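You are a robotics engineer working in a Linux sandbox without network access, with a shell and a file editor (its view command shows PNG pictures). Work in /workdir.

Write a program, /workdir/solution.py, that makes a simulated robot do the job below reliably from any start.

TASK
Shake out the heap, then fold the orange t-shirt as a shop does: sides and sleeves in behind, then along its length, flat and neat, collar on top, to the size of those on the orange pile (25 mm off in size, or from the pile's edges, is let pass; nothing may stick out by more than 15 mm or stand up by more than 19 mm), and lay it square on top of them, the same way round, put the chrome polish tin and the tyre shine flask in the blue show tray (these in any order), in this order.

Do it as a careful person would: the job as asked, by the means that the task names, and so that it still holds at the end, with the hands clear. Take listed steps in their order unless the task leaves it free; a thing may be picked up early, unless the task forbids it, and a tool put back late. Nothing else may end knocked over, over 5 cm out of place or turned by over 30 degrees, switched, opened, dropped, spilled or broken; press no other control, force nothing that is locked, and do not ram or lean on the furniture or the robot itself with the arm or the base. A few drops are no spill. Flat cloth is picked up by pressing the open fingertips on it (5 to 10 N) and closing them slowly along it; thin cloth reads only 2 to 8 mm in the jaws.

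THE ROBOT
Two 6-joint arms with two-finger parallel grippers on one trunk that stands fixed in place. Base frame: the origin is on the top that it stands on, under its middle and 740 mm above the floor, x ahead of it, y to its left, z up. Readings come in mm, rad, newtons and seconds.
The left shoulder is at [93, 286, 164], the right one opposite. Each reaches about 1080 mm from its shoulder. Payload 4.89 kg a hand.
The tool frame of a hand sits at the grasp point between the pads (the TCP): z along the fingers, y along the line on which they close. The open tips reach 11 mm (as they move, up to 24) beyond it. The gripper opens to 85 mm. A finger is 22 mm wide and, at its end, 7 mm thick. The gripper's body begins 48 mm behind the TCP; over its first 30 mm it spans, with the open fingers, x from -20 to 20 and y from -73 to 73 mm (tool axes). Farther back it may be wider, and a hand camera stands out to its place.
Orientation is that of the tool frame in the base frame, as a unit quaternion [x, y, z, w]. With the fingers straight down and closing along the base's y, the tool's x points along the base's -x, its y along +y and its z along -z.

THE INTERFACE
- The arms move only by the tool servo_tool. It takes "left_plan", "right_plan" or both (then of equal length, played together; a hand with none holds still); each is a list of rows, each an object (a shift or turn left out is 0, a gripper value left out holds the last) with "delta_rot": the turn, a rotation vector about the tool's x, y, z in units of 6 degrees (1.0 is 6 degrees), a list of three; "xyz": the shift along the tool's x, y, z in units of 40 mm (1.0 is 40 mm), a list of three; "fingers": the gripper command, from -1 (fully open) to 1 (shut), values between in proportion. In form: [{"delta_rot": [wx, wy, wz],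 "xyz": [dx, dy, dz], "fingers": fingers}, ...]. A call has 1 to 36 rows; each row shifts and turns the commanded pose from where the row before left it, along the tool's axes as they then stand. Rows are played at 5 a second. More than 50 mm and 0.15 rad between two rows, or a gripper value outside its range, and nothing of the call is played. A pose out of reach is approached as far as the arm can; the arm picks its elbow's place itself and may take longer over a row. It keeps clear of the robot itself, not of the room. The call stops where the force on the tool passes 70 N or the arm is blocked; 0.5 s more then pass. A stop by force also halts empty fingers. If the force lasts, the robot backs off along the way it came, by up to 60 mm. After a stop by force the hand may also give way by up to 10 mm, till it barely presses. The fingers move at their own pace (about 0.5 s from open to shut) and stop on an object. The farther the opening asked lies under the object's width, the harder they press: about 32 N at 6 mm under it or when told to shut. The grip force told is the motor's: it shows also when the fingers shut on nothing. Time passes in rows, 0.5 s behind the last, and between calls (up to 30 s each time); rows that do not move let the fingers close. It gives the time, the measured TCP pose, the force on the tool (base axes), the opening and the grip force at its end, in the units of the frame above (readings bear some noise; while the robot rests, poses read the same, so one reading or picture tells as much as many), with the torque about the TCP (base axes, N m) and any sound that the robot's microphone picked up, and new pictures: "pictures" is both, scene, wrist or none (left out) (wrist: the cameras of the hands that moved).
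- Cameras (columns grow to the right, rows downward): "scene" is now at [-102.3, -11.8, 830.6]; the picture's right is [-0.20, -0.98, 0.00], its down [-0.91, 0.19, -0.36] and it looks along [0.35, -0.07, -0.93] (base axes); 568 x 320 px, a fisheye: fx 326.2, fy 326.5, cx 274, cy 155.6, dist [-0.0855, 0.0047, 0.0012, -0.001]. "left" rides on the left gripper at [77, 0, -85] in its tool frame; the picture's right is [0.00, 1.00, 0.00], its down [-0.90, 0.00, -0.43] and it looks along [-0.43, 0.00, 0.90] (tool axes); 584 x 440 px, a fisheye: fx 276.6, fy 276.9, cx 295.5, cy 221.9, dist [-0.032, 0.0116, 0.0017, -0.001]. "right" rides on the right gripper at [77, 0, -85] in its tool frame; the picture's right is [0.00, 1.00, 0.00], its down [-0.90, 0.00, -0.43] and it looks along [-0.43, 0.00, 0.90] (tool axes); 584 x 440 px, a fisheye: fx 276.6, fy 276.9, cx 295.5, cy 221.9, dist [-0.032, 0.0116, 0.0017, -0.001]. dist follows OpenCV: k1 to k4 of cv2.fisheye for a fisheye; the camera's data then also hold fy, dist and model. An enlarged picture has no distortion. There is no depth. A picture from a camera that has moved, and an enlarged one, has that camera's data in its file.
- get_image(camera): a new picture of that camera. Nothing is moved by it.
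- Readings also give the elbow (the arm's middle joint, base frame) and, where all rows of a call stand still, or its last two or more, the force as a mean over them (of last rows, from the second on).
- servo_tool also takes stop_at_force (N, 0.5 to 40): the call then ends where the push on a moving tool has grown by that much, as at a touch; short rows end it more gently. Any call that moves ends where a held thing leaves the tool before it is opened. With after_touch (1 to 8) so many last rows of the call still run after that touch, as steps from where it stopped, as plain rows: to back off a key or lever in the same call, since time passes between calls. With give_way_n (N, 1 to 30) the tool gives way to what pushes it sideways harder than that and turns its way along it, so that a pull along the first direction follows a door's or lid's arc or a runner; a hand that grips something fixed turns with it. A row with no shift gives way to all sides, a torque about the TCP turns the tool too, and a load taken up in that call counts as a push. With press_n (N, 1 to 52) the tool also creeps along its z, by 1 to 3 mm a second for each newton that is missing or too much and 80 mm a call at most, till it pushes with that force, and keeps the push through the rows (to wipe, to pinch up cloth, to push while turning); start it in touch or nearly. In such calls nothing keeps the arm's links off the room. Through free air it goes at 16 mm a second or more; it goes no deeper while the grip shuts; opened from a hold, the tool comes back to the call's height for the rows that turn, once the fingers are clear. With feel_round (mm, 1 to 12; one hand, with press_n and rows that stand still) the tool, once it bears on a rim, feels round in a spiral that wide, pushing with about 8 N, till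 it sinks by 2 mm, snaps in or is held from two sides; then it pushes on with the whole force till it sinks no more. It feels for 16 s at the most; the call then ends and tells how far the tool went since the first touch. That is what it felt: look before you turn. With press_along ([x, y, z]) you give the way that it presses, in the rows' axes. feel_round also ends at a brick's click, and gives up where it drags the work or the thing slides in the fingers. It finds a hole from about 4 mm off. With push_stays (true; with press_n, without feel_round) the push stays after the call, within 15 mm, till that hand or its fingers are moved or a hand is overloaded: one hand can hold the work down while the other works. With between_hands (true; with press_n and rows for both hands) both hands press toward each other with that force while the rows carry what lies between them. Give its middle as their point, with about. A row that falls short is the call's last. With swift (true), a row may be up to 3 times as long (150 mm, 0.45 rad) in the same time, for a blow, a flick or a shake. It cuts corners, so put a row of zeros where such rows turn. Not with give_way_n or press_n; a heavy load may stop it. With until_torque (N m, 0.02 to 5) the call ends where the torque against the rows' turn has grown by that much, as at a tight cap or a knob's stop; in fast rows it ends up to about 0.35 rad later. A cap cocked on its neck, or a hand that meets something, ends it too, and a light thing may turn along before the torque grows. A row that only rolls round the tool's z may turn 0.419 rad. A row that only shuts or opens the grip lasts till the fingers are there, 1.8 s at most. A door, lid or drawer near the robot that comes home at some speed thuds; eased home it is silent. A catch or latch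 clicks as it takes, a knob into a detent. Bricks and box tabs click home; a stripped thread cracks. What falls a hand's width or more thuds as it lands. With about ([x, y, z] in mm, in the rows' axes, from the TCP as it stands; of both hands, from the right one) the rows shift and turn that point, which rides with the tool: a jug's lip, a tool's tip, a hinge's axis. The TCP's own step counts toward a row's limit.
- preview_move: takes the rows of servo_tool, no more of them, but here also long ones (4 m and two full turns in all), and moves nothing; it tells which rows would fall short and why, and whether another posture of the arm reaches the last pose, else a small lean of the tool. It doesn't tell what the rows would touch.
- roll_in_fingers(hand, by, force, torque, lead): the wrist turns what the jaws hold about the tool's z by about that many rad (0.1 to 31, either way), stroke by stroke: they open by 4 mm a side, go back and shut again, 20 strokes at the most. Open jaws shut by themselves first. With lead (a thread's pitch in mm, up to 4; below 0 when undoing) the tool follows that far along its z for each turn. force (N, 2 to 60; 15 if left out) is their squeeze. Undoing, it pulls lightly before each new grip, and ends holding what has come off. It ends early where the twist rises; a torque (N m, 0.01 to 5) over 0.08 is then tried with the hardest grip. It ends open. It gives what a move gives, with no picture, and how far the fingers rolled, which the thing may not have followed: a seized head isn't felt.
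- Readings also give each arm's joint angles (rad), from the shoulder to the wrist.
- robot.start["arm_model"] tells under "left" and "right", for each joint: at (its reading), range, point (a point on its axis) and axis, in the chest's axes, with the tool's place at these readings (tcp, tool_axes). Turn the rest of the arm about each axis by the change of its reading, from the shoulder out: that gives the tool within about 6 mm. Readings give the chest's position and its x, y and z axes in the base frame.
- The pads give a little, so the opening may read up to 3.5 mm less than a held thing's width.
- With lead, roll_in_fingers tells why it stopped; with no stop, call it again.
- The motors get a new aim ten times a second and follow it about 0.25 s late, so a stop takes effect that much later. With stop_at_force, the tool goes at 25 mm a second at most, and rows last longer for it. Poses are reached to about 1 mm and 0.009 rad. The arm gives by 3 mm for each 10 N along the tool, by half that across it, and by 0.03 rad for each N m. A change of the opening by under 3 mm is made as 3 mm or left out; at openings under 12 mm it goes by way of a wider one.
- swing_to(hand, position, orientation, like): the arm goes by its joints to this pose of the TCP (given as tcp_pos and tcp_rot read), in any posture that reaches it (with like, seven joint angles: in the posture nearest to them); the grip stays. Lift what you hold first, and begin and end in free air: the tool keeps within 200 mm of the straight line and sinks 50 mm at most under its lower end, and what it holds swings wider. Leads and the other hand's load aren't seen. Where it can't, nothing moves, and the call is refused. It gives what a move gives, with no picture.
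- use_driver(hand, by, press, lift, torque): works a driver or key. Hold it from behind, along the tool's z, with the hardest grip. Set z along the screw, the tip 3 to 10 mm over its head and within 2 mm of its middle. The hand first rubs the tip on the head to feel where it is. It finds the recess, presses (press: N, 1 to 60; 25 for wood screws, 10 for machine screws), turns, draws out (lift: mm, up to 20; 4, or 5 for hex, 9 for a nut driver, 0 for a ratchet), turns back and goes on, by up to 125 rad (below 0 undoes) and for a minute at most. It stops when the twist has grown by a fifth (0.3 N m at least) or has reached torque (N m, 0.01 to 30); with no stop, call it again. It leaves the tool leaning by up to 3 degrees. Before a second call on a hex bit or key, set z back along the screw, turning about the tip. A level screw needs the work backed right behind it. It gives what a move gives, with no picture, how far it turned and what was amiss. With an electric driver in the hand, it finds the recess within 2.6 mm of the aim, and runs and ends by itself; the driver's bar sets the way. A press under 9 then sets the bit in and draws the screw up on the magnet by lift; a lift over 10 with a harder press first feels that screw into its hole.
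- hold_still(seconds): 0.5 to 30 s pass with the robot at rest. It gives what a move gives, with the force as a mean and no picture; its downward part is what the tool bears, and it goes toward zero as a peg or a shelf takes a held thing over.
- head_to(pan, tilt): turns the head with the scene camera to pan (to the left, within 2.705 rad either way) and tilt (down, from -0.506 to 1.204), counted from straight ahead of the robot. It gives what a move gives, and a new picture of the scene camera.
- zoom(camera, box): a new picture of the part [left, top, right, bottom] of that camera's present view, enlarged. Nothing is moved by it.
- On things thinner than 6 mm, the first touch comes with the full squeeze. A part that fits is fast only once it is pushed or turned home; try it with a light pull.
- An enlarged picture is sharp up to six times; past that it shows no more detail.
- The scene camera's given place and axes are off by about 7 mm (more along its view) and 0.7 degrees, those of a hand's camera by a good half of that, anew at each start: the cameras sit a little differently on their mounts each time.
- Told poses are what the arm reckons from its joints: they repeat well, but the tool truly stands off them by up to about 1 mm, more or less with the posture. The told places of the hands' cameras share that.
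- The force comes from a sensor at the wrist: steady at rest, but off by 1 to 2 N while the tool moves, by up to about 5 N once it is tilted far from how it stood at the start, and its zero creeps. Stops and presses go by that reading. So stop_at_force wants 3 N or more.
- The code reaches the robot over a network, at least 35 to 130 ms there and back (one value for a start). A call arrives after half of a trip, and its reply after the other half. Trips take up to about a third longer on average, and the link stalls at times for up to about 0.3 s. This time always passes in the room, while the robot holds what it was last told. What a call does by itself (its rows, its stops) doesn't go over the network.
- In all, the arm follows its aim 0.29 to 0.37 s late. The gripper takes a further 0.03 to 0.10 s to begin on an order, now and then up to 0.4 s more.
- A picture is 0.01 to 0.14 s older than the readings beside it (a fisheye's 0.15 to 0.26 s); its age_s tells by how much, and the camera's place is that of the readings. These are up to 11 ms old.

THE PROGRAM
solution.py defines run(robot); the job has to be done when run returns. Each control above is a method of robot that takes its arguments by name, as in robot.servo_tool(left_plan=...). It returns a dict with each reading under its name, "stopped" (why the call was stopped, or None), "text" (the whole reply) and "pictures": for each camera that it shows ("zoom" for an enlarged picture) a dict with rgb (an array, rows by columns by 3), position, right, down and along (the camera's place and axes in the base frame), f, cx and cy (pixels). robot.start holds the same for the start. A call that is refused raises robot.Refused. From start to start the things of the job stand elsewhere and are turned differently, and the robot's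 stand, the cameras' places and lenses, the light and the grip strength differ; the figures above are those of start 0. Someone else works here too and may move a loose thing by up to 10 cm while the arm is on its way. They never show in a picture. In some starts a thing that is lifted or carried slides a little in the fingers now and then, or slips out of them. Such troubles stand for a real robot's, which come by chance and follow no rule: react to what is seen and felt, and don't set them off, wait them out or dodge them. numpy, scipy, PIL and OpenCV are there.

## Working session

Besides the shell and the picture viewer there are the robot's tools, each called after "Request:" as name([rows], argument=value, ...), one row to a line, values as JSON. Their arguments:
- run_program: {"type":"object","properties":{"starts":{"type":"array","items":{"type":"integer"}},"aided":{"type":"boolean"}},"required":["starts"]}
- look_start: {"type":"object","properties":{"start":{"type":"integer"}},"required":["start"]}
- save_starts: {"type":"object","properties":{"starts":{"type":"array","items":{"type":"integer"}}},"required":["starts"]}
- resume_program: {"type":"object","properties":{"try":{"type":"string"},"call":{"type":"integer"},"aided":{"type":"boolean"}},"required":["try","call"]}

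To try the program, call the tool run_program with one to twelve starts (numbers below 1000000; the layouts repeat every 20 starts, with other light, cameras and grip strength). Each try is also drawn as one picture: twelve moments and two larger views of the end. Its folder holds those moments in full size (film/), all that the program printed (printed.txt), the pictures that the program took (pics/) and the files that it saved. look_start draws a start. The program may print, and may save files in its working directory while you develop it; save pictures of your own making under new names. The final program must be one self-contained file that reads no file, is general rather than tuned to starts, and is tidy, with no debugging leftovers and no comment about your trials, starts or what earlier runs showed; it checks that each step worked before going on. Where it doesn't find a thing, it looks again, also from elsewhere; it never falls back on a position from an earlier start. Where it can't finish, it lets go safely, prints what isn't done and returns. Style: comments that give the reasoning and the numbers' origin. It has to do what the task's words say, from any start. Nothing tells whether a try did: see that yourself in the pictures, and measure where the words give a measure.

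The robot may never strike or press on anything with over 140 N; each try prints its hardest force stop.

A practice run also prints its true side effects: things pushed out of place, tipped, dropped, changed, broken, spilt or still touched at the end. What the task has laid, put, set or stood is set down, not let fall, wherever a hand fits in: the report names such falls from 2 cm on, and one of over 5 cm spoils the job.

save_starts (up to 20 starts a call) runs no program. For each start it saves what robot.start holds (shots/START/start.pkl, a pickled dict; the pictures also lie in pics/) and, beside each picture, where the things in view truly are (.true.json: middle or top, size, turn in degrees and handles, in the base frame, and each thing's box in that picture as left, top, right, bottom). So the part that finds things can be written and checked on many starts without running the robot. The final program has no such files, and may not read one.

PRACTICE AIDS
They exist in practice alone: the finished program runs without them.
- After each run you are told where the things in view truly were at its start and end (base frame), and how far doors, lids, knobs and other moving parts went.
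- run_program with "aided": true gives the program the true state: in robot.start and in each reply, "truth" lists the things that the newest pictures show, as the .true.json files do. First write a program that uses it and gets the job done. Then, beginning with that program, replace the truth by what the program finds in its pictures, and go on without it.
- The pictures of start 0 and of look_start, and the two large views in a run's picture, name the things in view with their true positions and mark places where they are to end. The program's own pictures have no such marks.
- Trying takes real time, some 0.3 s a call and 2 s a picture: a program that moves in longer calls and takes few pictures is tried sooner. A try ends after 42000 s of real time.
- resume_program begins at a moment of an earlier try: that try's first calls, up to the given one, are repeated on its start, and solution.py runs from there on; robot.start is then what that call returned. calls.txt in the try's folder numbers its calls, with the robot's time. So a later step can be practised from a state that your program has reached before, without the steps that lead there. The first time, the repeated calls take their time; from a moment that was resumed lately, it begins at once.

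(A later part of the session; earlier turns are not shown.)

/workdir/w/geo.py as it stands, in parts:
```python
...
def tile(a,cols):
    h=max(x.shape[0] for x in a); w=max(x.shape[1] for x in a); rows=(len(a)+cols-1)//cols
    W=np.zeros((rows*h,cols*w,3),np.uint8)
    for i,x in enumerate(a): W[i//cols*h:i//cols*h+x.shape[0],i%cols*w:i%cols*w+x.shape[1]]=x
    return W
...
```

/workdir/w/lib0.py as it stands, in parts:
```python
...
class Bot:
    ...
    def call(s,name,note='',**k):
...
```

```bash
cd /workdir; ls runs/007_start1; cat runs/007_start1/log.txt | cut -c1-220
```

```text
calls.txt
film
film.png
log.pkl
log.txt
pics
printed.txt
solution.py
v_01_heap.png
v_02_line.png
v_03_diag.png
v_04_flat.png
v_05_near.png
v_06_far.png
v_07_packet.png
start 1
  1 head_to                   wall   2.6 t=1.2 L[624 342 334] w85.3 F[0.0, 0.1, 0.3] R[ 542 -146  346] w85.3 F[-0.2, 0.0, 0.0] 
      T [[518.0, 323.0, 4.0], [611.0, 268.0, 2.0], [444.0, 230.0, 12.0], [583.0, 353.0, 1.0]] [645.0, 162.0, 5.0] 0.12 144.0
  2 servo_tool                wall   3.0 t=2.6 L[600 602 451] w85.3 F[-0.1, 0.4, 0.1] R[ 542 -146  346] w85.3 F[0.0, 0.6, 0.4] 
      T [[518.0, 323.0, 4.0], [611.0, 268.0, 2.0], [444.0, 230.0, 12.0], [583.0, 353.0, 1.0]] [645.0, 162.0, 5.0] 0.12 144.0
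  3 servo_tool look heap      wall   5.9 t=5.7 L[445 262 628] w85.3 F[-0.4, -0.3, -0.5] R[ 382 -296  401] w85.3 F[0.6, 0.8, 0.2] 
      T [[518.0, 323.0, 4.0], [611.0, 268.0, 2.0], [444.0, 230.0, 12.0], [583.0, 353.0, 1.0]] [645.0, 162.0, 5.0] 0.12 144.0
  4 hold_still                wall   0.9 t=6.8 L[445 262 628] w85.3 F[-0.9, 0.1, -0.2] R[ 382 -296  401] w85.3 F[0.6, 0.7, 0.1] 
      T [[518.0, 323.0, 4.0], [611.0, 268.0, 2.0], [444.0, 230.0, 12.0], [583.0, 353.0, 1.0]] [645.0, 162.0, 5.0] 0.12 144.0
  5 get_image                 wall   2.1 t=None L[445 262 628] w85.3 F[-0.9, 0.1, -0.2] R[ 382 -296  401] w85.3 F[0.6, 0.7, 0.1] 
      T [[518.0, 323.0, 4.0], [611.0, 268.0, 2.0], [444.0, 230.0, 12.0], [583.0, 353.0, 1.0]] [645.0, 162.0, 5.0] 0.12 144.0
  6 zoom                      wall   1.5 t=None L[445 262 628] w85.3 F[-0.9, 0.1, -0.2] R[ 382 -296  401] w85.3 F[0.6, 0.7, 0.1] 
      T [[518.0, 323.0, 4.0], [611.0, 268.0, 2.0], [444.0, 230.0, 12.0], [583.0, 353.0, 1.0]] [645.0, 162.0, 5.0] 0.12 144.0
  pinch left [ 478. -174.   32.] tilt 0.0
  7 servo_tool pinch over     wall   3.9 t=9.8 L[460 216 103] w70.5 F[-0.3, 0.9, 0.3] R[ 382 -296  401] w85.3 F[0.3, 0.8, 0.2] 
      T [[518.0, 323.0, 4.0], [611.0, 268.0, 2.0], [444.0, 230.0, 12.0], [583.0, 353.0, 1.0]] [645.0, 162.0, 5.0] 0.12 144.0
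  8 servo_tool pinch down     wall  15.2 t=10.9 L[461 216  32] w70.5 F[0.2, 0.1, 0.2] R[ 382 -296  401] w85.3 F[0.5, 0.7, 0.0] 
      T [[518.0, 323.0, 4.0], [611.0, 268.0, 2.0], [444.0, 230.0, 12.0], [583.0, 353.0, 1.0]] [645.0, 162.0, 5.0] 0.12 144.0
  9 servo_tool pinch shut     wall 367.7 t=19.6 L[461 215  26] w7.5 F[-2.3, 0.8, 9.3] R[ 382 -296  401] w85.3 F[0.4, 0.4, 0.3] 
      T [[518.0, 323.0, 4.0], [611.0, 268.0, 2.0], [450.0, 214.0, 9.0], [583.0, 353.0, 1.0]] [645.0, 162.0, 5.0] 0.11 144.0
 10 servo_tool lift           wall 153.7 t=23.0 L[549 215 878] w7.5 F[0.5, 0.2, -0.5] R[ 382 -297  401] w85.3 F[0.3, 0.6, -0.2] 
      T [[642.0, 191.0, 145.0], [560.0, 231.0, 361.0], [561.0, 215.0, 865.0], [551.0, 244.0, 246.0]] [652.0, 241.0, 593.0] 0.06 894.0
 11 servo_tool shake          wall  94.8 t=25.7 L[550 215 878] w7.5 F[1.2, 0.3, -0.3] R[ 382 -297  401] w85.3 F[0.5, 0.6, -0.1] 
      T [[657.0, 196.0, 144.0], [543.0, 205.0, 359.0], [561.0, 215.0, 865.0], [534.0, 213.0, 242.0]] [634.0, 255.0, 587.0] 0.07 894.0
 12 servo_tool line           wall 210.4 t=30.8 L[239 671  35] w7.3 F[0.5, -0.9, 0.9] R[ 382 -296  401] w85.3 F[-0.2, 0.3, 0.0] 
      T [[717.0, 73.0, 15.0], [490.0, 292.0, 11.0], [235.0, 679.0, 18.0], [541.0, 214.0, 1.0]] [356.0, 446.0, 2.0] 0.31 48.0
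 13 servo_tool release        wall  54.1 t=32.5 L[239 671 110] w60.3 F[0.4, 0.4, 0.5] R[ 382 -297  401] w85.3 F[-0.4, 0.3, 0.0] 
      T [[717.0, 73.0, 15.0], [490.0, 292.0, 11.0], [246.0, 687.0, 15.0], [541.0, 214.0, 1.0]] [356.0, 446.0, 2.0] 0.31 48.0
 14 servo_tool look line      wall   5.6 t=35.0 L[447 265 631] w85.3 F[0.1, 0.1, 0.2] R[ 382 -297  399] w85.3 F[0.0, -0.1, 0.5] 
      T [[717.0, 73.0, 15.0], [490.0, 292.0, 11.0], [246.0, 687.0, 15.0], [541.0, 214.0, 1.0]] [356.0, 446.0, 2.0] 0.31 48.0
 15 hold_still                wall   1.0 t=36.1 L[447 265 631] w85.3 F[0.5, -0.4, -0.2] R[ 382 -296  399] w85.3 F[0.0, 0.3, 0.6] 
      T [[717.0, 73.0, 15.0], [490.0, 292.0, 11.0], [246.0, 687.0, 15.0], [541.0, 214.0, 1.0]] [356.0, 446.0, 2.0] 0.31 48.0
 16 get_image                 wall   2.3 t=None L[447 265 631] w85.3 F[0.5, -0.4, -0.2] R[ 382 -296  399] w85.3 F[0.0, 0.3, 0.6] 
      T [[717.0, 73.0, 15.0], [490.0, 292.0, 11.0], [246.0, 687.0, 15.0], [541.0, 214.0, 1.0]] [356.0, 446.0, 2.0] 0.31 48.0
 17 zoom                      wall   1.7 t=None L[447 265 631] w85.3 F[0.5, -0.4, -0.2] R[ 382 -296  399] w85.3 F[0.0, 0.3, 0.6] 
      T [[717.0, 73.0, 15.0], [490.0, 292.0, 11.0], [246.0, 687.0, 15.0], [541.0, 214.0, 1.0]] [356.0, 446.0, 2.0] 0.31 48.0
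line 746.805042607179
  pinch left [663. 299.  29.] tilt 0.0
  pinch right [ 562. -441.   29.] tilt 0.0
 18 servo_tool pinch over     wall   4.7 t=39.0 L[257 680 100] w60.3 F[0.5, 0.2, 0.7] R[707  88  99] w60.3 F[0.0, 0.1, 0.2] 
      T [[717.0, 73.0, 15.0], [490.0, 292.0, 11.0], [246.0, 687.0, 15.0], [541.0, 214.0, 1.0]] [356.0, 446.0, 2.0] 0.31 48.0
 19 servo_tool pinch down     wall  53.9 t=41.0 L[257 682  28] w60.3 F[-0.1, -0.1, -0.1] R[708  85  28] w60.3 F[-0.1, 0.0, 0.3] 
      T [[717.0, 73.0, 15.0], [490.0, 292.0, 11.0], [245.0, 687.0, 11.0], [541.0, 214.0, 1.0]] [356.0, 446.0, 2.0] 0.31 48.0
 20 servo_tool pinch shut     wall 175.8 t=45.1 L[257 681  25] w4.7 F[0.1, -0.2, 0.2] R[709  86  25] w3.9 F[0.9, 0.7, 7.3] 
      T [[714.0, 76.0, 16.0], [490.0, 292.0, 11.0], [252.0, 692.0, 15.0], [541.0, 214.0, 1.0]] [356.0, 446.0, 2.0] 0.3 48.0
 21 servo_tool diag up        wall 122.4 t=48.6 L[462 736 536] w4.7 F[0.1, -1.2, -0.5] R[135  33 537] w3.6 F[0.6, 1.4, -0.6] 
      T [[131.0, 22.0, 528.0], [290.0, 330.0, 209.0], [467.0, 747.0, 527.0], [255.0, 305.0, 75.0]] [394.0, 610.0, 243.0] 0.13 548.0
 22 servo_tool diag lay       wall 143.0 t=52.7 L[648 381  44] w4.7 F[0.2, 0.5, 0.2] R[608 -17  34] w3.6 F[-0.1, 0.4, 0.6] 
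      T [[604.0, -27.0, 25.0], [412.0, 257.0, 2.0], [652.0, 391.0, 34.0], [253.0, 302.0, 1.0]] [494.0, 513.0, 31.0] 0.39 62.0
 23 servo_tool release        wall  58.1 t=54.4 L[648 382 120] w60.3 F[-0.2, -0.4, -0.7] R[608 -17 110] w60.1 F[0.0, 0.3, 0.4] 
      T [[615.0, -28.0, 13.0], [412.0, 257.0, 2.0], [660.0, 321.0, 28.0], [253.0, 302.0, 1.0]] [502.0, 541.0, 24.0] 0.4 60.0
 24 servo_tool look diag      wall  28.4 t=57.7 L[447 262 630] w85.3 F[-0.3, 0.2, -0.2] R[ 383 -298  399] w85.3 F[0.2, 0.3, 0.3] 
      T [[615.0, -28.0, 13.0], [412.0, 257.0, 2.0], [660.0, 321.0, 28.0], [253.0, 302.0, 1.0]] [501.0, 541.0, 24.0] 0.4 60.0
 25 hold_still                wall   1.0 t=58.8 L[447 262 630] w85.3 F[-0.1, 0.1, -0.2] R[ 384 -298  399] w85.3 F[0.6, 0.5, 0.3] 
      T [[615.0, -28.0, 13.0], [412.0, 257.0, 2.0], [660.0, 321.0, 28.0], [253.0, 302.0, 1.0]] [501.0, 541.0, 24.0] 0.4 60.0
 26 get_image                 wall   1.5 t=None L[447 262 630] w85.3 F[-0.1, 0.1, -0.2] R[ 384 -298  399] w85.3 F[0.6, 0.5, 0.3] 
      T [[615.0, -28.0, 13.0], [412.0, 257.0, 2.0], [660.0, 321.0, 28.0], [253.0, 302.0, 1.0]] [501.0, 541.0, 24.0] 0.4 60.0
 27 zoom                      wall   1.5 t=None L[447 262 630] w85.3 F[-0.1, 0.1, -0.2] R[ 384 -298  399] w85.3 F[0.6, 0.5, 0.3] 
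      T [[615.0, -28.0, 13.0], [412.0, 257.0, 2.0], [660.0, 321.0, 28.0], [253.0, 302.0, 1.0]] [501.0, 541.0, 24.0] 0.4 60.0
side 0 515.5790497858103
  pinch left [532.  70.  30.] tilt 2.0
  pinch right [ 424. -435.   30.] tilt 0.0
 28 servo_tool pinch over     wall   5.3 t=62.0 L[325 425 101] w45.2 F[0.0, 0.3, -0.3] R[608  -9 100] w45.2 F[0.2, 0.8, 0.1] 
      T [[615.0, -28.0, 13.0], [412.0, 257.0, 2.0], [660.0, 321.0, 28.0], [253.0, 302.0, 1.0]] [501.0, 541.0, 24.0] 0.4 60.0
 29 servo_tool pinch down     wall  13.6 t=63.1 L[327 426  30] w45.2 F[0.3, 0.0, 0.8] R[607  -7  29] w45.2 F[-0.1, 0.4, 0.3] 
      T [[617.0, -28.0, 13.0], [412.0, 257.0, 2.0], [660.0, 321.0, 28.0], [254.0, 303.0, 1.0]] [501.0, 541.0, 24.0] 0.4 60.0
 30 servo_tool pinch shut     wall 293.9 t=70.5 L[327 425  27] w6.5 F[-0.2, -0.2, 6.7] R[608  -7  25] w6.0 F[0.8, 0.8, 6.3] 
      T [[621.0, -26.0, 15.0], [412.0, 257.0, 2.0], [663.0, 329.0, 29.0], [265.0, 321.0, 1.0]] [484.0, 537.0, 28.0] 0.39 60.0
 31 servo_tool side up        wall  79.7 t=72.9 L[322 440 636] w3.6 F[0.0, -0.2, -0.7] R[713  57 635] w3.6 F[1.1, 2.0, -0.9] 
      T [[729.0, 42.0, 631.0], [756.0, 68.0, 200.0], [362.0, 417.0, 59.0], [321.0, 402.0, 482.0]] [274.0, 480.0, 410.0] 0.14 638.0
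 32 zoom                      wall   4.3 t=None L[322 440 636] w3.6 F[0.0, -0.2, -0.7] R[713  57 635] w3.6 F[1.1, 2.0, -0.9] 
      T [[729.0, 42.0, 631.0], [748.0, 58.0, 199.0], [383.0, 435.0, 60.0], [319.0, 399.0, 483.0]] [284.0, 488.0, 409.0] 0.14 637.0
 33 servo_tool side lay       wall 171.2 t=77.7 L[153 274  31] w3.6 F[1.4, 4.2, 10.1] R[ 544 -116   27] w3.6 F[0.4, 1.1, 0.5] 
      T [[558.0, -133.0, 21.0], [849.0, 162.0, 9.0], [375.0, 427.0, 1.0], [246.0, 284.0, 1.0]] [237.0, 474.0, 2.0] 0.79 33.0
 34 servo_tool release        wall 147.2 t=80.3 L[152 275 103] w49.9 F[0.5, 1.7, -0.1] R[ 544 -116  102] w50.4 F[0.0, 0.5, -0.3] 
      T [[550.0, -144.0, 12.0], [849.0, 162.0, 9.0], [375.0, 427.0, 1.0], [249.0, 284.0, 1.0]] [237.0, 476.0, 2.0] 0.8 33.0
 35 servo_tool look flat      wall   6.0 t=82.3 L[449 260 628] w84.8 F[0.2, 0.4, 0.1] R[ 383 -297  401] w85.3 F[1.0, 0.4, -0.2] 
      T [[550.0, -144.0, 12.0], [849.0, 162.0, 9.0], [375.0, 427.0, 1.0], [249.0, 284.0, 1.0]] [237.0, 476.0, 2.0] 0.8 33.0
 36 hold_still                wall   1.2 t=83.4 L[449 260 628] w84.8 F[-0.1, -0.5, -0.4] R[ 383 -296  401] w85.3 F[0.6, 0.3, -0.5] 
      T [[550.0, -144.0, 12.0], [849.0, 162.0, 9.0], [375.0, 427.0, 1.0], [249.0, 284.0, 1.0]] [237.0, 476.0, 2.0] 0.8 33.0
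 37 get_image                 wall   1.6 t=None L[449 260 628] w84.8 F[-0.1, -0.5, -0.4] R[ 383 -296  401] w85.3 F[0.6, 0.3, -0.5] 
      T [[550.0, -144.0, 12.0], [849.0, 162.0, 9.0], [375.0, 427.0, 1.0], [249.0, 284.0, 1.0]] [237.0, 476.0, 2.0] 0.8 33.0
 38 zoom                      wall   1.7 t=None L[449 260 628] w84.8 F[-0.1, -0.5, -0.4] R[ 383 -296  401] w85.3 F[0.6, 0.3, -0.5] 
      T [[550.0, -144.0, 12.0], [849.0, 162.0, 9.0], [375.0, 427.0, 1.0], [249.0, 284.0, 1.0]] [237.0, 476.0, 2.0] 0.8 33.0
  pinch left [364. 125.  30.] tilt 38.0
  pinch right [ 361. -459.   28.] tilt 0.0
 39 servo_tool near over      wall   4.8 t=86.3 L[167 345 101] w40.0 F[-0.5, 2.3, 0.7] R[579 -68  99] w40.0 F[0.0, 0.3, 0.3] 
      T [[550.0, -144.0, 12.0], [849.0, 162.0, 9.0], [375.0, 427.0, 1.0], [249.0, 284.0, 1.0]] [237.0, 476.0, 2.0] 0.8 33.0
 40 servo_tool near down      wall  16.2 t=87.4 L[169 346  31] w40.0 F[0.0, 1.7, 0.9] R[580 -69  28] w40.0 F[0.3, 0.7, -0.1] 
      T [[543.0, -146.0, 13.0], [849.0, 162.0, 9.0], [375.0, 427.0, 1.0], [248.0, 284.0, 1.0]] [237.0, 477.0, 2.0] 0.8 33.0
 41 servo_tool near shut      wall 301.6 t=94.7 L[167 349  27] w5.2 F[-0.3, 3.3, 8.6] R[580 -68  26] w3.9 F[-1.0, 0.4, 7.0] 
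      T [[556.0, -141.0, 16.0], [839.0, 152.0, 7.0], [374.0, 426.0, 1.0], [248.0, 284.0, 2.0]] [231.0, 474.0, 2.0] 0.78 34.0
 42 servo_tool near up        wall 148.7 t=97.9 L[295 488 248] w5.2 F[0.8, -0.5, -0.5] R[718  60 246] w3.9 F[0.0, 1.2, -0.3] 
      T [[729.0, 33.0, 146.0], [839.0, 152.0, 7.0], [374.0, 427.0, 1.0], [322.0, 403.0, 33.0]] [301.0, 531.0, 94.0] 0.37 239.0
 43 servo_tool near lay       wall 151.3 t=101.1 L[164 353  47] w4.7 F[-0.1, 2.4, 0.5] R[579 -76  44] w3.9 F[0.6, 1.2, -0.2] 
      ! left hand out of reach, approached as far as the arm can: row 8 (row 8: the arm would meet the robot's body; short by 8.0 mm and 0.035 rad)
      T [[633.0, -58.0, 2.0], [835.0, 148.0, 6.0], [372.0, 424.0, 1.0], [320.0, 391.0, 1.0]] [226.0, 473.0, 3.0] 0.66 37.0
 44 servo_tool release        wall  46.5 t=102.6 L[163 354  56] w35.1 F[-0.5, 1.4, 0.0] R[579 -76  74] w34.8 F[-0.4, 0.3, -0.6] 
      ! left hand out of reach, approached as far as the arm can: row 4 (row 4: the arm would meet the robot's body; short by 22.0 mm and 0.0 rad)
      T [[632.0, -57.0, 2.0], [835.0, 148.0, 6.0], [372.0, 424.0, 1.0], [321.0, 391.0, 1.0]] [228.0, 474.0, 2.0] 0.66 35.0
 45 servo_tool look near      wall   4.5 t=105.0 L[445 259 630] w85.3 F[0.0, 0.4, -0.1] R[ 382 -299  400] w85.3 F[0.7, 0.1, 0.0] 
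      T [[632.0, -57.0, 2.0], [835.0, 148.0, 6.0], [372.0, 424.0, 1.0], [321.0, 391.0, 1.0]] [228.0, 474.0, 2.0] 0.66 35.0
 46 hold_still                wall   1.5 t=106.1 L[445 259 630] w85.3 F[0.4, 0.2, -0.2] R[ 382 -298  400] w85.3 F[0.2, 0.6, -0.2] 
      T [[632.0, -57.0, 2.0], [835.0, 148.0, 6.0], [372.0, 424.0, 1.0], [321.0, 391.0, 1.0]] [228.0, 474.0, 2.0] 0.66 35.0
 47 get_image                 wall   1.7 t=None L[445 259 630] w85.3 F[0.4, 0.2, -0.2] R[ 382 -298  400] w85.3 F[0.2, 0.6, -0.2] 
      T [[632.0, -57.0, 2.0], [835.0, 148.0, 6.0], [372.0, 424.0, 1.0], [321.0, 391.0, 1.0]] [228.0, 474.0, 2.0] 0.66 35.0
 48 zoom                      wall   1.5 t=None L[445 259 630] w85.3 F[0.4, 0.2, -0.2] R[ 382 -298  400] w85.3 F[0.2, 0.6, -0.2] 
      T [[632.0, -57.0, 2.0], [835.0, 148.0, 6.0], [372.0, 424.0, 1.0], [321.0, 391.0, 1.0]] [228.0, 474.0, 2.0] 0.66 35.0
  pinch left [629. 149.  28.] tilt 0.0
  pinch right [ 648. -470.   29.] tilt 6.0
 49 servo_tool far over       wall   5.2 t=109.7 L[339 547 157] w40.8 F[0.5, -0.1, 0.4] R[780 112 165] w40.3 F[0.2, 0.2, -0.2] 
      ! right hand out of reach, approached as far as the arm can: row 7 (row 7: joint 3 at its end (1 is at the shoulder); short by 17.0 mm and 0.0 rad)
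      T [[632.0, -57.0, 2.0], [835.0, 148.0, 6.0], [372.0, 424.0, 1.0], [321.0, 391.0, 1.0]] [228.0, 474.0, 2.0] 0.66 35.0
 50 servo_tool far down       wall  19.5 t=111.2 L[340 551  28] w40.3 F[0.2, 0.0, 0.1] R[790 125  29] w40.3 F[0.5, 0.3, -0.3] 
      T [[632.0, -57.0, 2.0], [835.0, 148.0, 6.0], [372.0, 424.0, 1.0], [321.0, 391.0, 1.0]] [229.0, 475.0, 2.0] 0.66 34.0
 51 servo_tool far shut       wall 307.1 t=119.1 L[340 551  26] w4.4 F[-0.7, -1.1, 7.5] R[791 124  27] w3.9 F[-1.6, -0.2, 6.5] 
      T [[633.0, -57.0, 2.0], [825.0, 139.0, 2.0], [372.0, 425.0, 1.0], [326.0, 395.0, 1.0]] [243.0, 487.0, 2.0] 0.65 34.0
 52 servo_tool far up         wall 118.7 t=121.6 L[204 412 246] w3.9 F[0.6, 0.2, 0.0] R[662 -16 246] w3.9 F[-0.1, 0.7, -0.6] 
      T [[631.0, -56.0, 2.0], [675.0, -18.0, 184.0], [305.0, 379.0, 25.0], [326.0, 394.0, 1.0]] [175.0, 425.0, 105.0] 0.25 241.0
 53 servo_tool far lay        wall 128.5 t=124.4 L[350 568  27] w3.9 F[-1.0, 0.3, 5.2] R[808 138  30] w3.9 F[-0.9, -0.2, 6.6] 
      T [[638.0, -49.0, 2.0], [795.0, 114.0, 1.0], [308.0, 377.0, 13.0], [330.0, 393.0, 1.0]] [246.0, 495.0, 2.0] 0.58 33.0
 54 servo_tool release        wall  76.6 t=126.1 L[350 567 101] w35.1 F[0.3, 0.7, -0.1] R[808 138 102] w35.1 F[0.7, 0.6, -0.4] 
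      T [[638.0, -49.0, 2.0], [786.0, 105.0, 2.0], [309.0, 376.0, 14.0], [330.0, 393.0, 1.0]] [243.0, 492.0, 2.0] 0.58 33.0
 55 servo_tool look far       wall   4.9 t=127.8 L[349 567 199] w85.3 F[-0.2, 0.3, 0.0] R[806 136 162] w85.3 F[0.5, 0.8, 0.0] 
      ! right hand out of reach, approached as far as the arm can: row 1 (row 1: joint 3 at its end (1 is at the shoulder); short by 37.0 mm and 0.0 rad)
      T [[638.0, -49.0, 2.0], [786.0, 105.0, 2.0], [309.0, 376.0, 14.0], [330.0, 393.0, 1.0]] [243.0, 492.0, 2.0] 0.58 33.0
 56 hold_still                wall   1.0 t=128.9 L[349 568 199] w85.3 F[0.2, 0.5, 0.0] R[806 136 162] w85.3 F[0.7, 0.8, -0.4] 
      T [[638.0, -49.0, 2.0], [786.0, 105.0, 2.0], [309.0, 376.0, 14.0], [330.0, 393.0, 1.0]] [243.0, 492.0, 2.0] 0.58 33.0
 57 get_image                 wall   2.1 t=None L[349 568 199] w85.3 F[0.2, 0.5, 0.0] R[806 136 162] w85.3 F[0.7, 0.8, -0.4] 
      T [[638.0, -49.0, 2.0], [786.0, 105.0, 2.0], [309.0, 376.0, 14.0], [330.0, 393.0, 1.0]] [243.0, 492.0, 2.0] 0.58 33.0
 58 zoom                      wall   1.5 t=None L[349 568 199] w85.3 F[0.2, 0.5, 0.0] R[806 136 162] w85.3 F[0.7, 0.8, -0.4] 
      T [[638.0, -49.0, 2.0], [786.0, 105.0, 2.0], [309.0, 376.0, 14.0], [330.0, 393.0, 1.0]] [243.0, 492.0, 2.0] 0.58 33.0
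  pinch left [ 641. -159.   33.] tilt 0.0
  pinch right [ 468. -164.   33.] tilt 0.0
 59 servo_tool len over       wall   5.9 t=131.5 L[567 340 104] w50.4 F[-0.5, 0.9, 0.5] R[446 216 103] w50.4 F[0.6, 0.6, -0.1] 
      T [[638.0, -49.0, 2.0], [786.0, 105.0, 2.0], [309.0, 376.0, 14.0], [330.0, 393.0, 1.0]] [243.0, 492.0, 2.0] 0.58 33.0
 60 servo_tool len down       wall  17.2 t=132.7 L[565 341  33] w50.4 F[0.1, 0.8, 0.8] R[447 214  33] w50.4 F[0.2, 0.5, -0.1] 
      T [[638.0, -49.0, 2.0], [786.0, 105.0, 2.0], [309.0, 376.0, 14.0], [330.0, 393.0, 1.0]] [243.0, 492.0, 2.0] 0.58 33.0
 61 servo_tool len shut       wall 462.2 t=140.6 L[567 341  29] w6.5 F[0.3, 0.9, 7.3] R[448 214  26] w6.8 F[1.3, 1.0, 7.5] 
      T [[629.0, -35.0, 2.0], [776.0, 124.0, 2.0], [322.0, 369.0, 14.0], [343.0, 385.0, 1.0]] [258.0, 487.0, 2.0] 0.55 32.0
 62 servo_tool len up         wall 121.7 t=143.1 L[473 432 308] w6.0 F[-0.4, 0.4, -0.2] R[350 302 306] w3.6 F[0.4, 0.7, -1.4] 
      T [[397.0, 200.0, 2.0], [515.0, 364.0, 1.0], [396.0, 361.0, 37.0], [344.0, 290.0, 1.0]] [332.0, 422.0, 6.0] 0.19 299.0
 63 servo_tool len lay        wall 115.0 t=146.2 L[678 239  39] w6.0 F[-0.8, 0.9, 1.5] R[554 109  39] w3.6 F[0.1, 1.3, 0.0] 
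      T [[429.0, 173.0, 2.0], [546.0, 330.0, 1.0], [444.0, 315.0, 1.0], [365.0, 261.0, 1.0]] [368.0, 396.0, 2.0] 0.32 57.0
 64 servo_tool release        wall  55.4 t=148.1 L[677 240 114] w40.0 F[-0.1, 0.4, -0.1] R[553 109 114] w40.3 F[0.1, 0.6, -0.9] 
      T [[429.0, 173.0, 2.0], [546.0, 331.0, 1.0], [443.0, 316.0, 1.0], [365.0, 261.0, 1.0]] [368.0, 396.0, 2.0] 0.33 56.0
 65 servo_tool look packet    wall  17.7 t=150.3 L[444 260 629] w85.3 F[-0.6, -0.1, 0.4] R[ 382 -297  401] w85.3 F[0.6, 0.9, 0.0] 
      T [[429.0, 173.0, 2.0], [546.0, 331.0, 1.0], [443.0, 316.0, 1.0], [365.0, 261.0, 1.0]] [368.0, 396.0, 2.0] 0.33 56.0
 66 hold_still                wall   1.1 t=151.4 L[445 261 629] w85.3 F[-0.8, 0.4, -0.3] R[ 382 -297  401] w85.3 F[0.6, 1.0, -0.1] 
      T [[429.0, 173.0, 2.0], [546.0, 331.0, 1.0], [443.0, 316.0, 1.0], [365.0, 261.0, 1.0]] [368.0, 396.0, 2.0] 0.33 56.0
 67 get_image                 wall   2.0 t=None L[445 261 629] w85.3 F[-0.8, 0.4, -0.3] R[ 382 -297  401] w85.3 F[0.6, 1.0, -0.1] 
      T [[429.0, 173.0, 2.0], [546.0, 331.0, 1.0], [443.0, 316.0, 1.0], [365.0, 261.0, 1.0]] [368.0, 396.0, 2.0] 0.33 56.0
 68 zoom                      wall   1.8 t=None L[445 261 629] w85.3 F[-0.8, 0.4, -0.3] R[ 382 -297  401] w85.3 F[0.6, 1.0, -0.1] 
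      T [[429.0, 173.0, 2.0], [546.0, 331.0, 1.0], [443.0, 316.0, 1.0], [365.0, 261.0, 1.0]] [368.0, 396.0, 2.0] 0.33 56.0
```

```bash
cd /workdir; cat w/show.py; COLS=4 SC=0.8 python3 w/show.py 007_start1 'v_*.png'
```

```text
import sys,glob,os
sys.path.insert(0,'/workdir/w')
from geo import *
# show.py run_dir pattern... -> w/t.png
d=sys.argv[1]; a=[]
sc=float(os.environ.get('SC',1)); cols=int(os.environ.get('COLS',3))
for pat in sys.argv[2:]:
    for f in sorted(glob.glob(f'/workdir/runs/{d}/{pat}')):
        im=cv2.imread(f); im=cv2.resize(im,None,fx=sc,fy=sc,interpolation=cv2.INTER_AREA)
        cv2.putText(im,f.split('/')[3][:12]+' '+os.path.basename(f)[:-4],(4,14),0,0.45,(0,255,0),1); a.append(im)
cv2.imwrite('/workdir/w/t.png',tile(a,cols))
```

View /workdir/w/t.png

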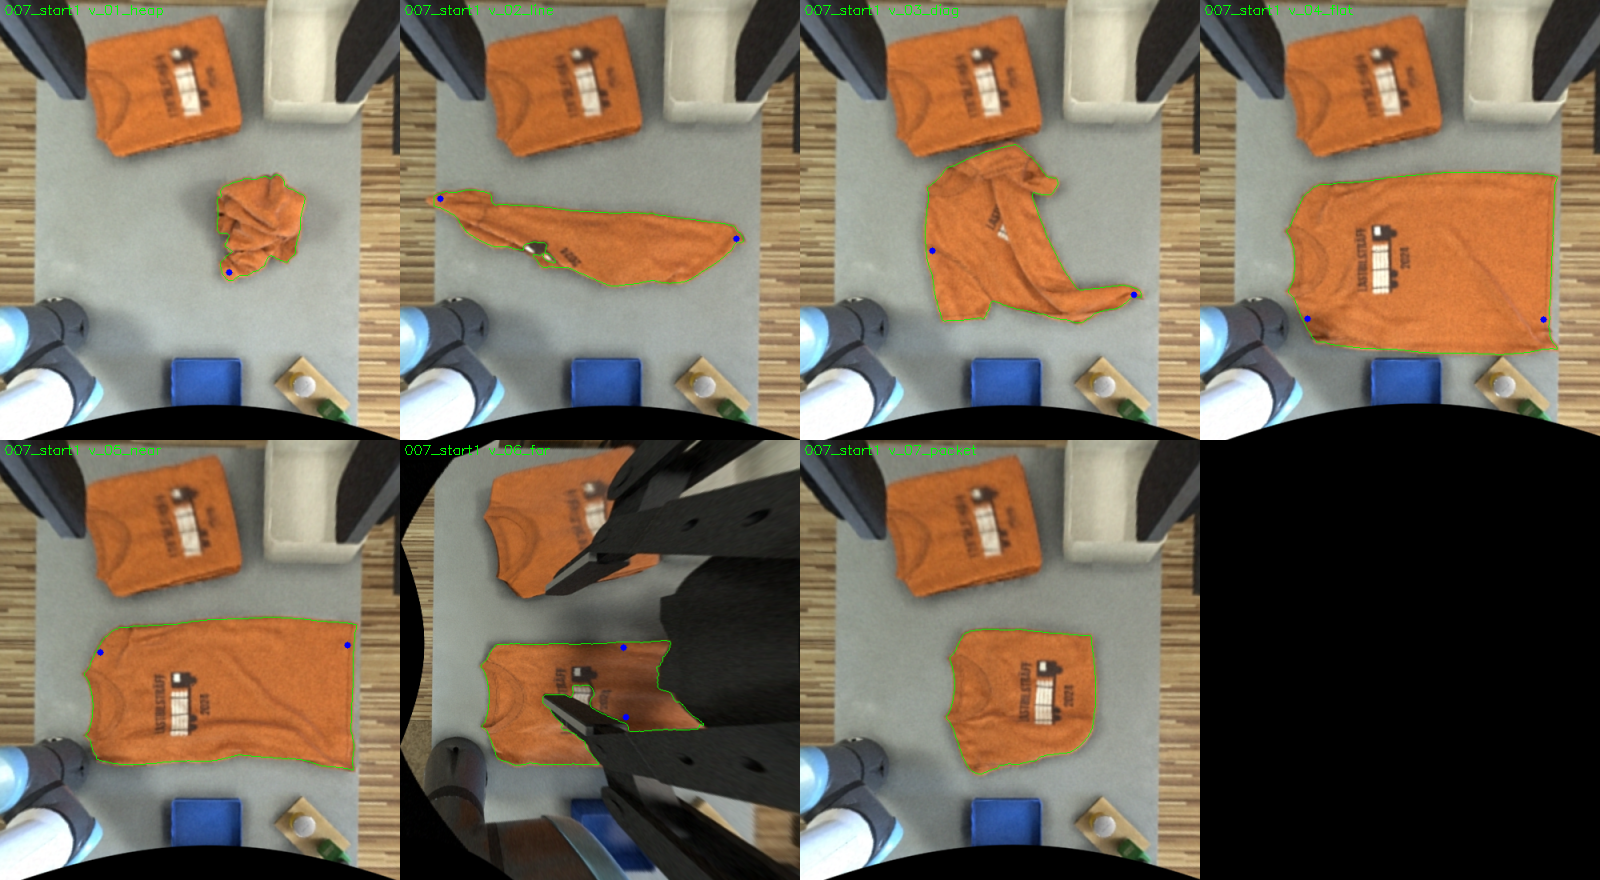

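```bash
cd /workdir
cat > /tmp/m.py <<'E'
import sys,glob,cv2,numpy as np
sys.path.insert(0,'/workdir/w')
from geo import *
a=[]
for s in sys.argv[2:]:
    for f in sorted(glob.glob(f'/workdir/runs/{sys.argv[1]}_start{s}/v_*.png'))[1:]:
        im=cv2.imread(f)[130:500,20:480]; im=cv2.resize(im,None,fx=0.68,fy=0.68,interpolation=cv2.INTER_AREA)
        cv2.putText(im,s+' '+f.split('/')[-1][2:-4],(4,14),0,0.45,(0,255,0),1); a.append(im)
cv2.imwrite('/workdir/w/t.png',tile(a,6))
E
python3 /tmp/m.py 007 5 6 9 13
```

```text
(no output)
```

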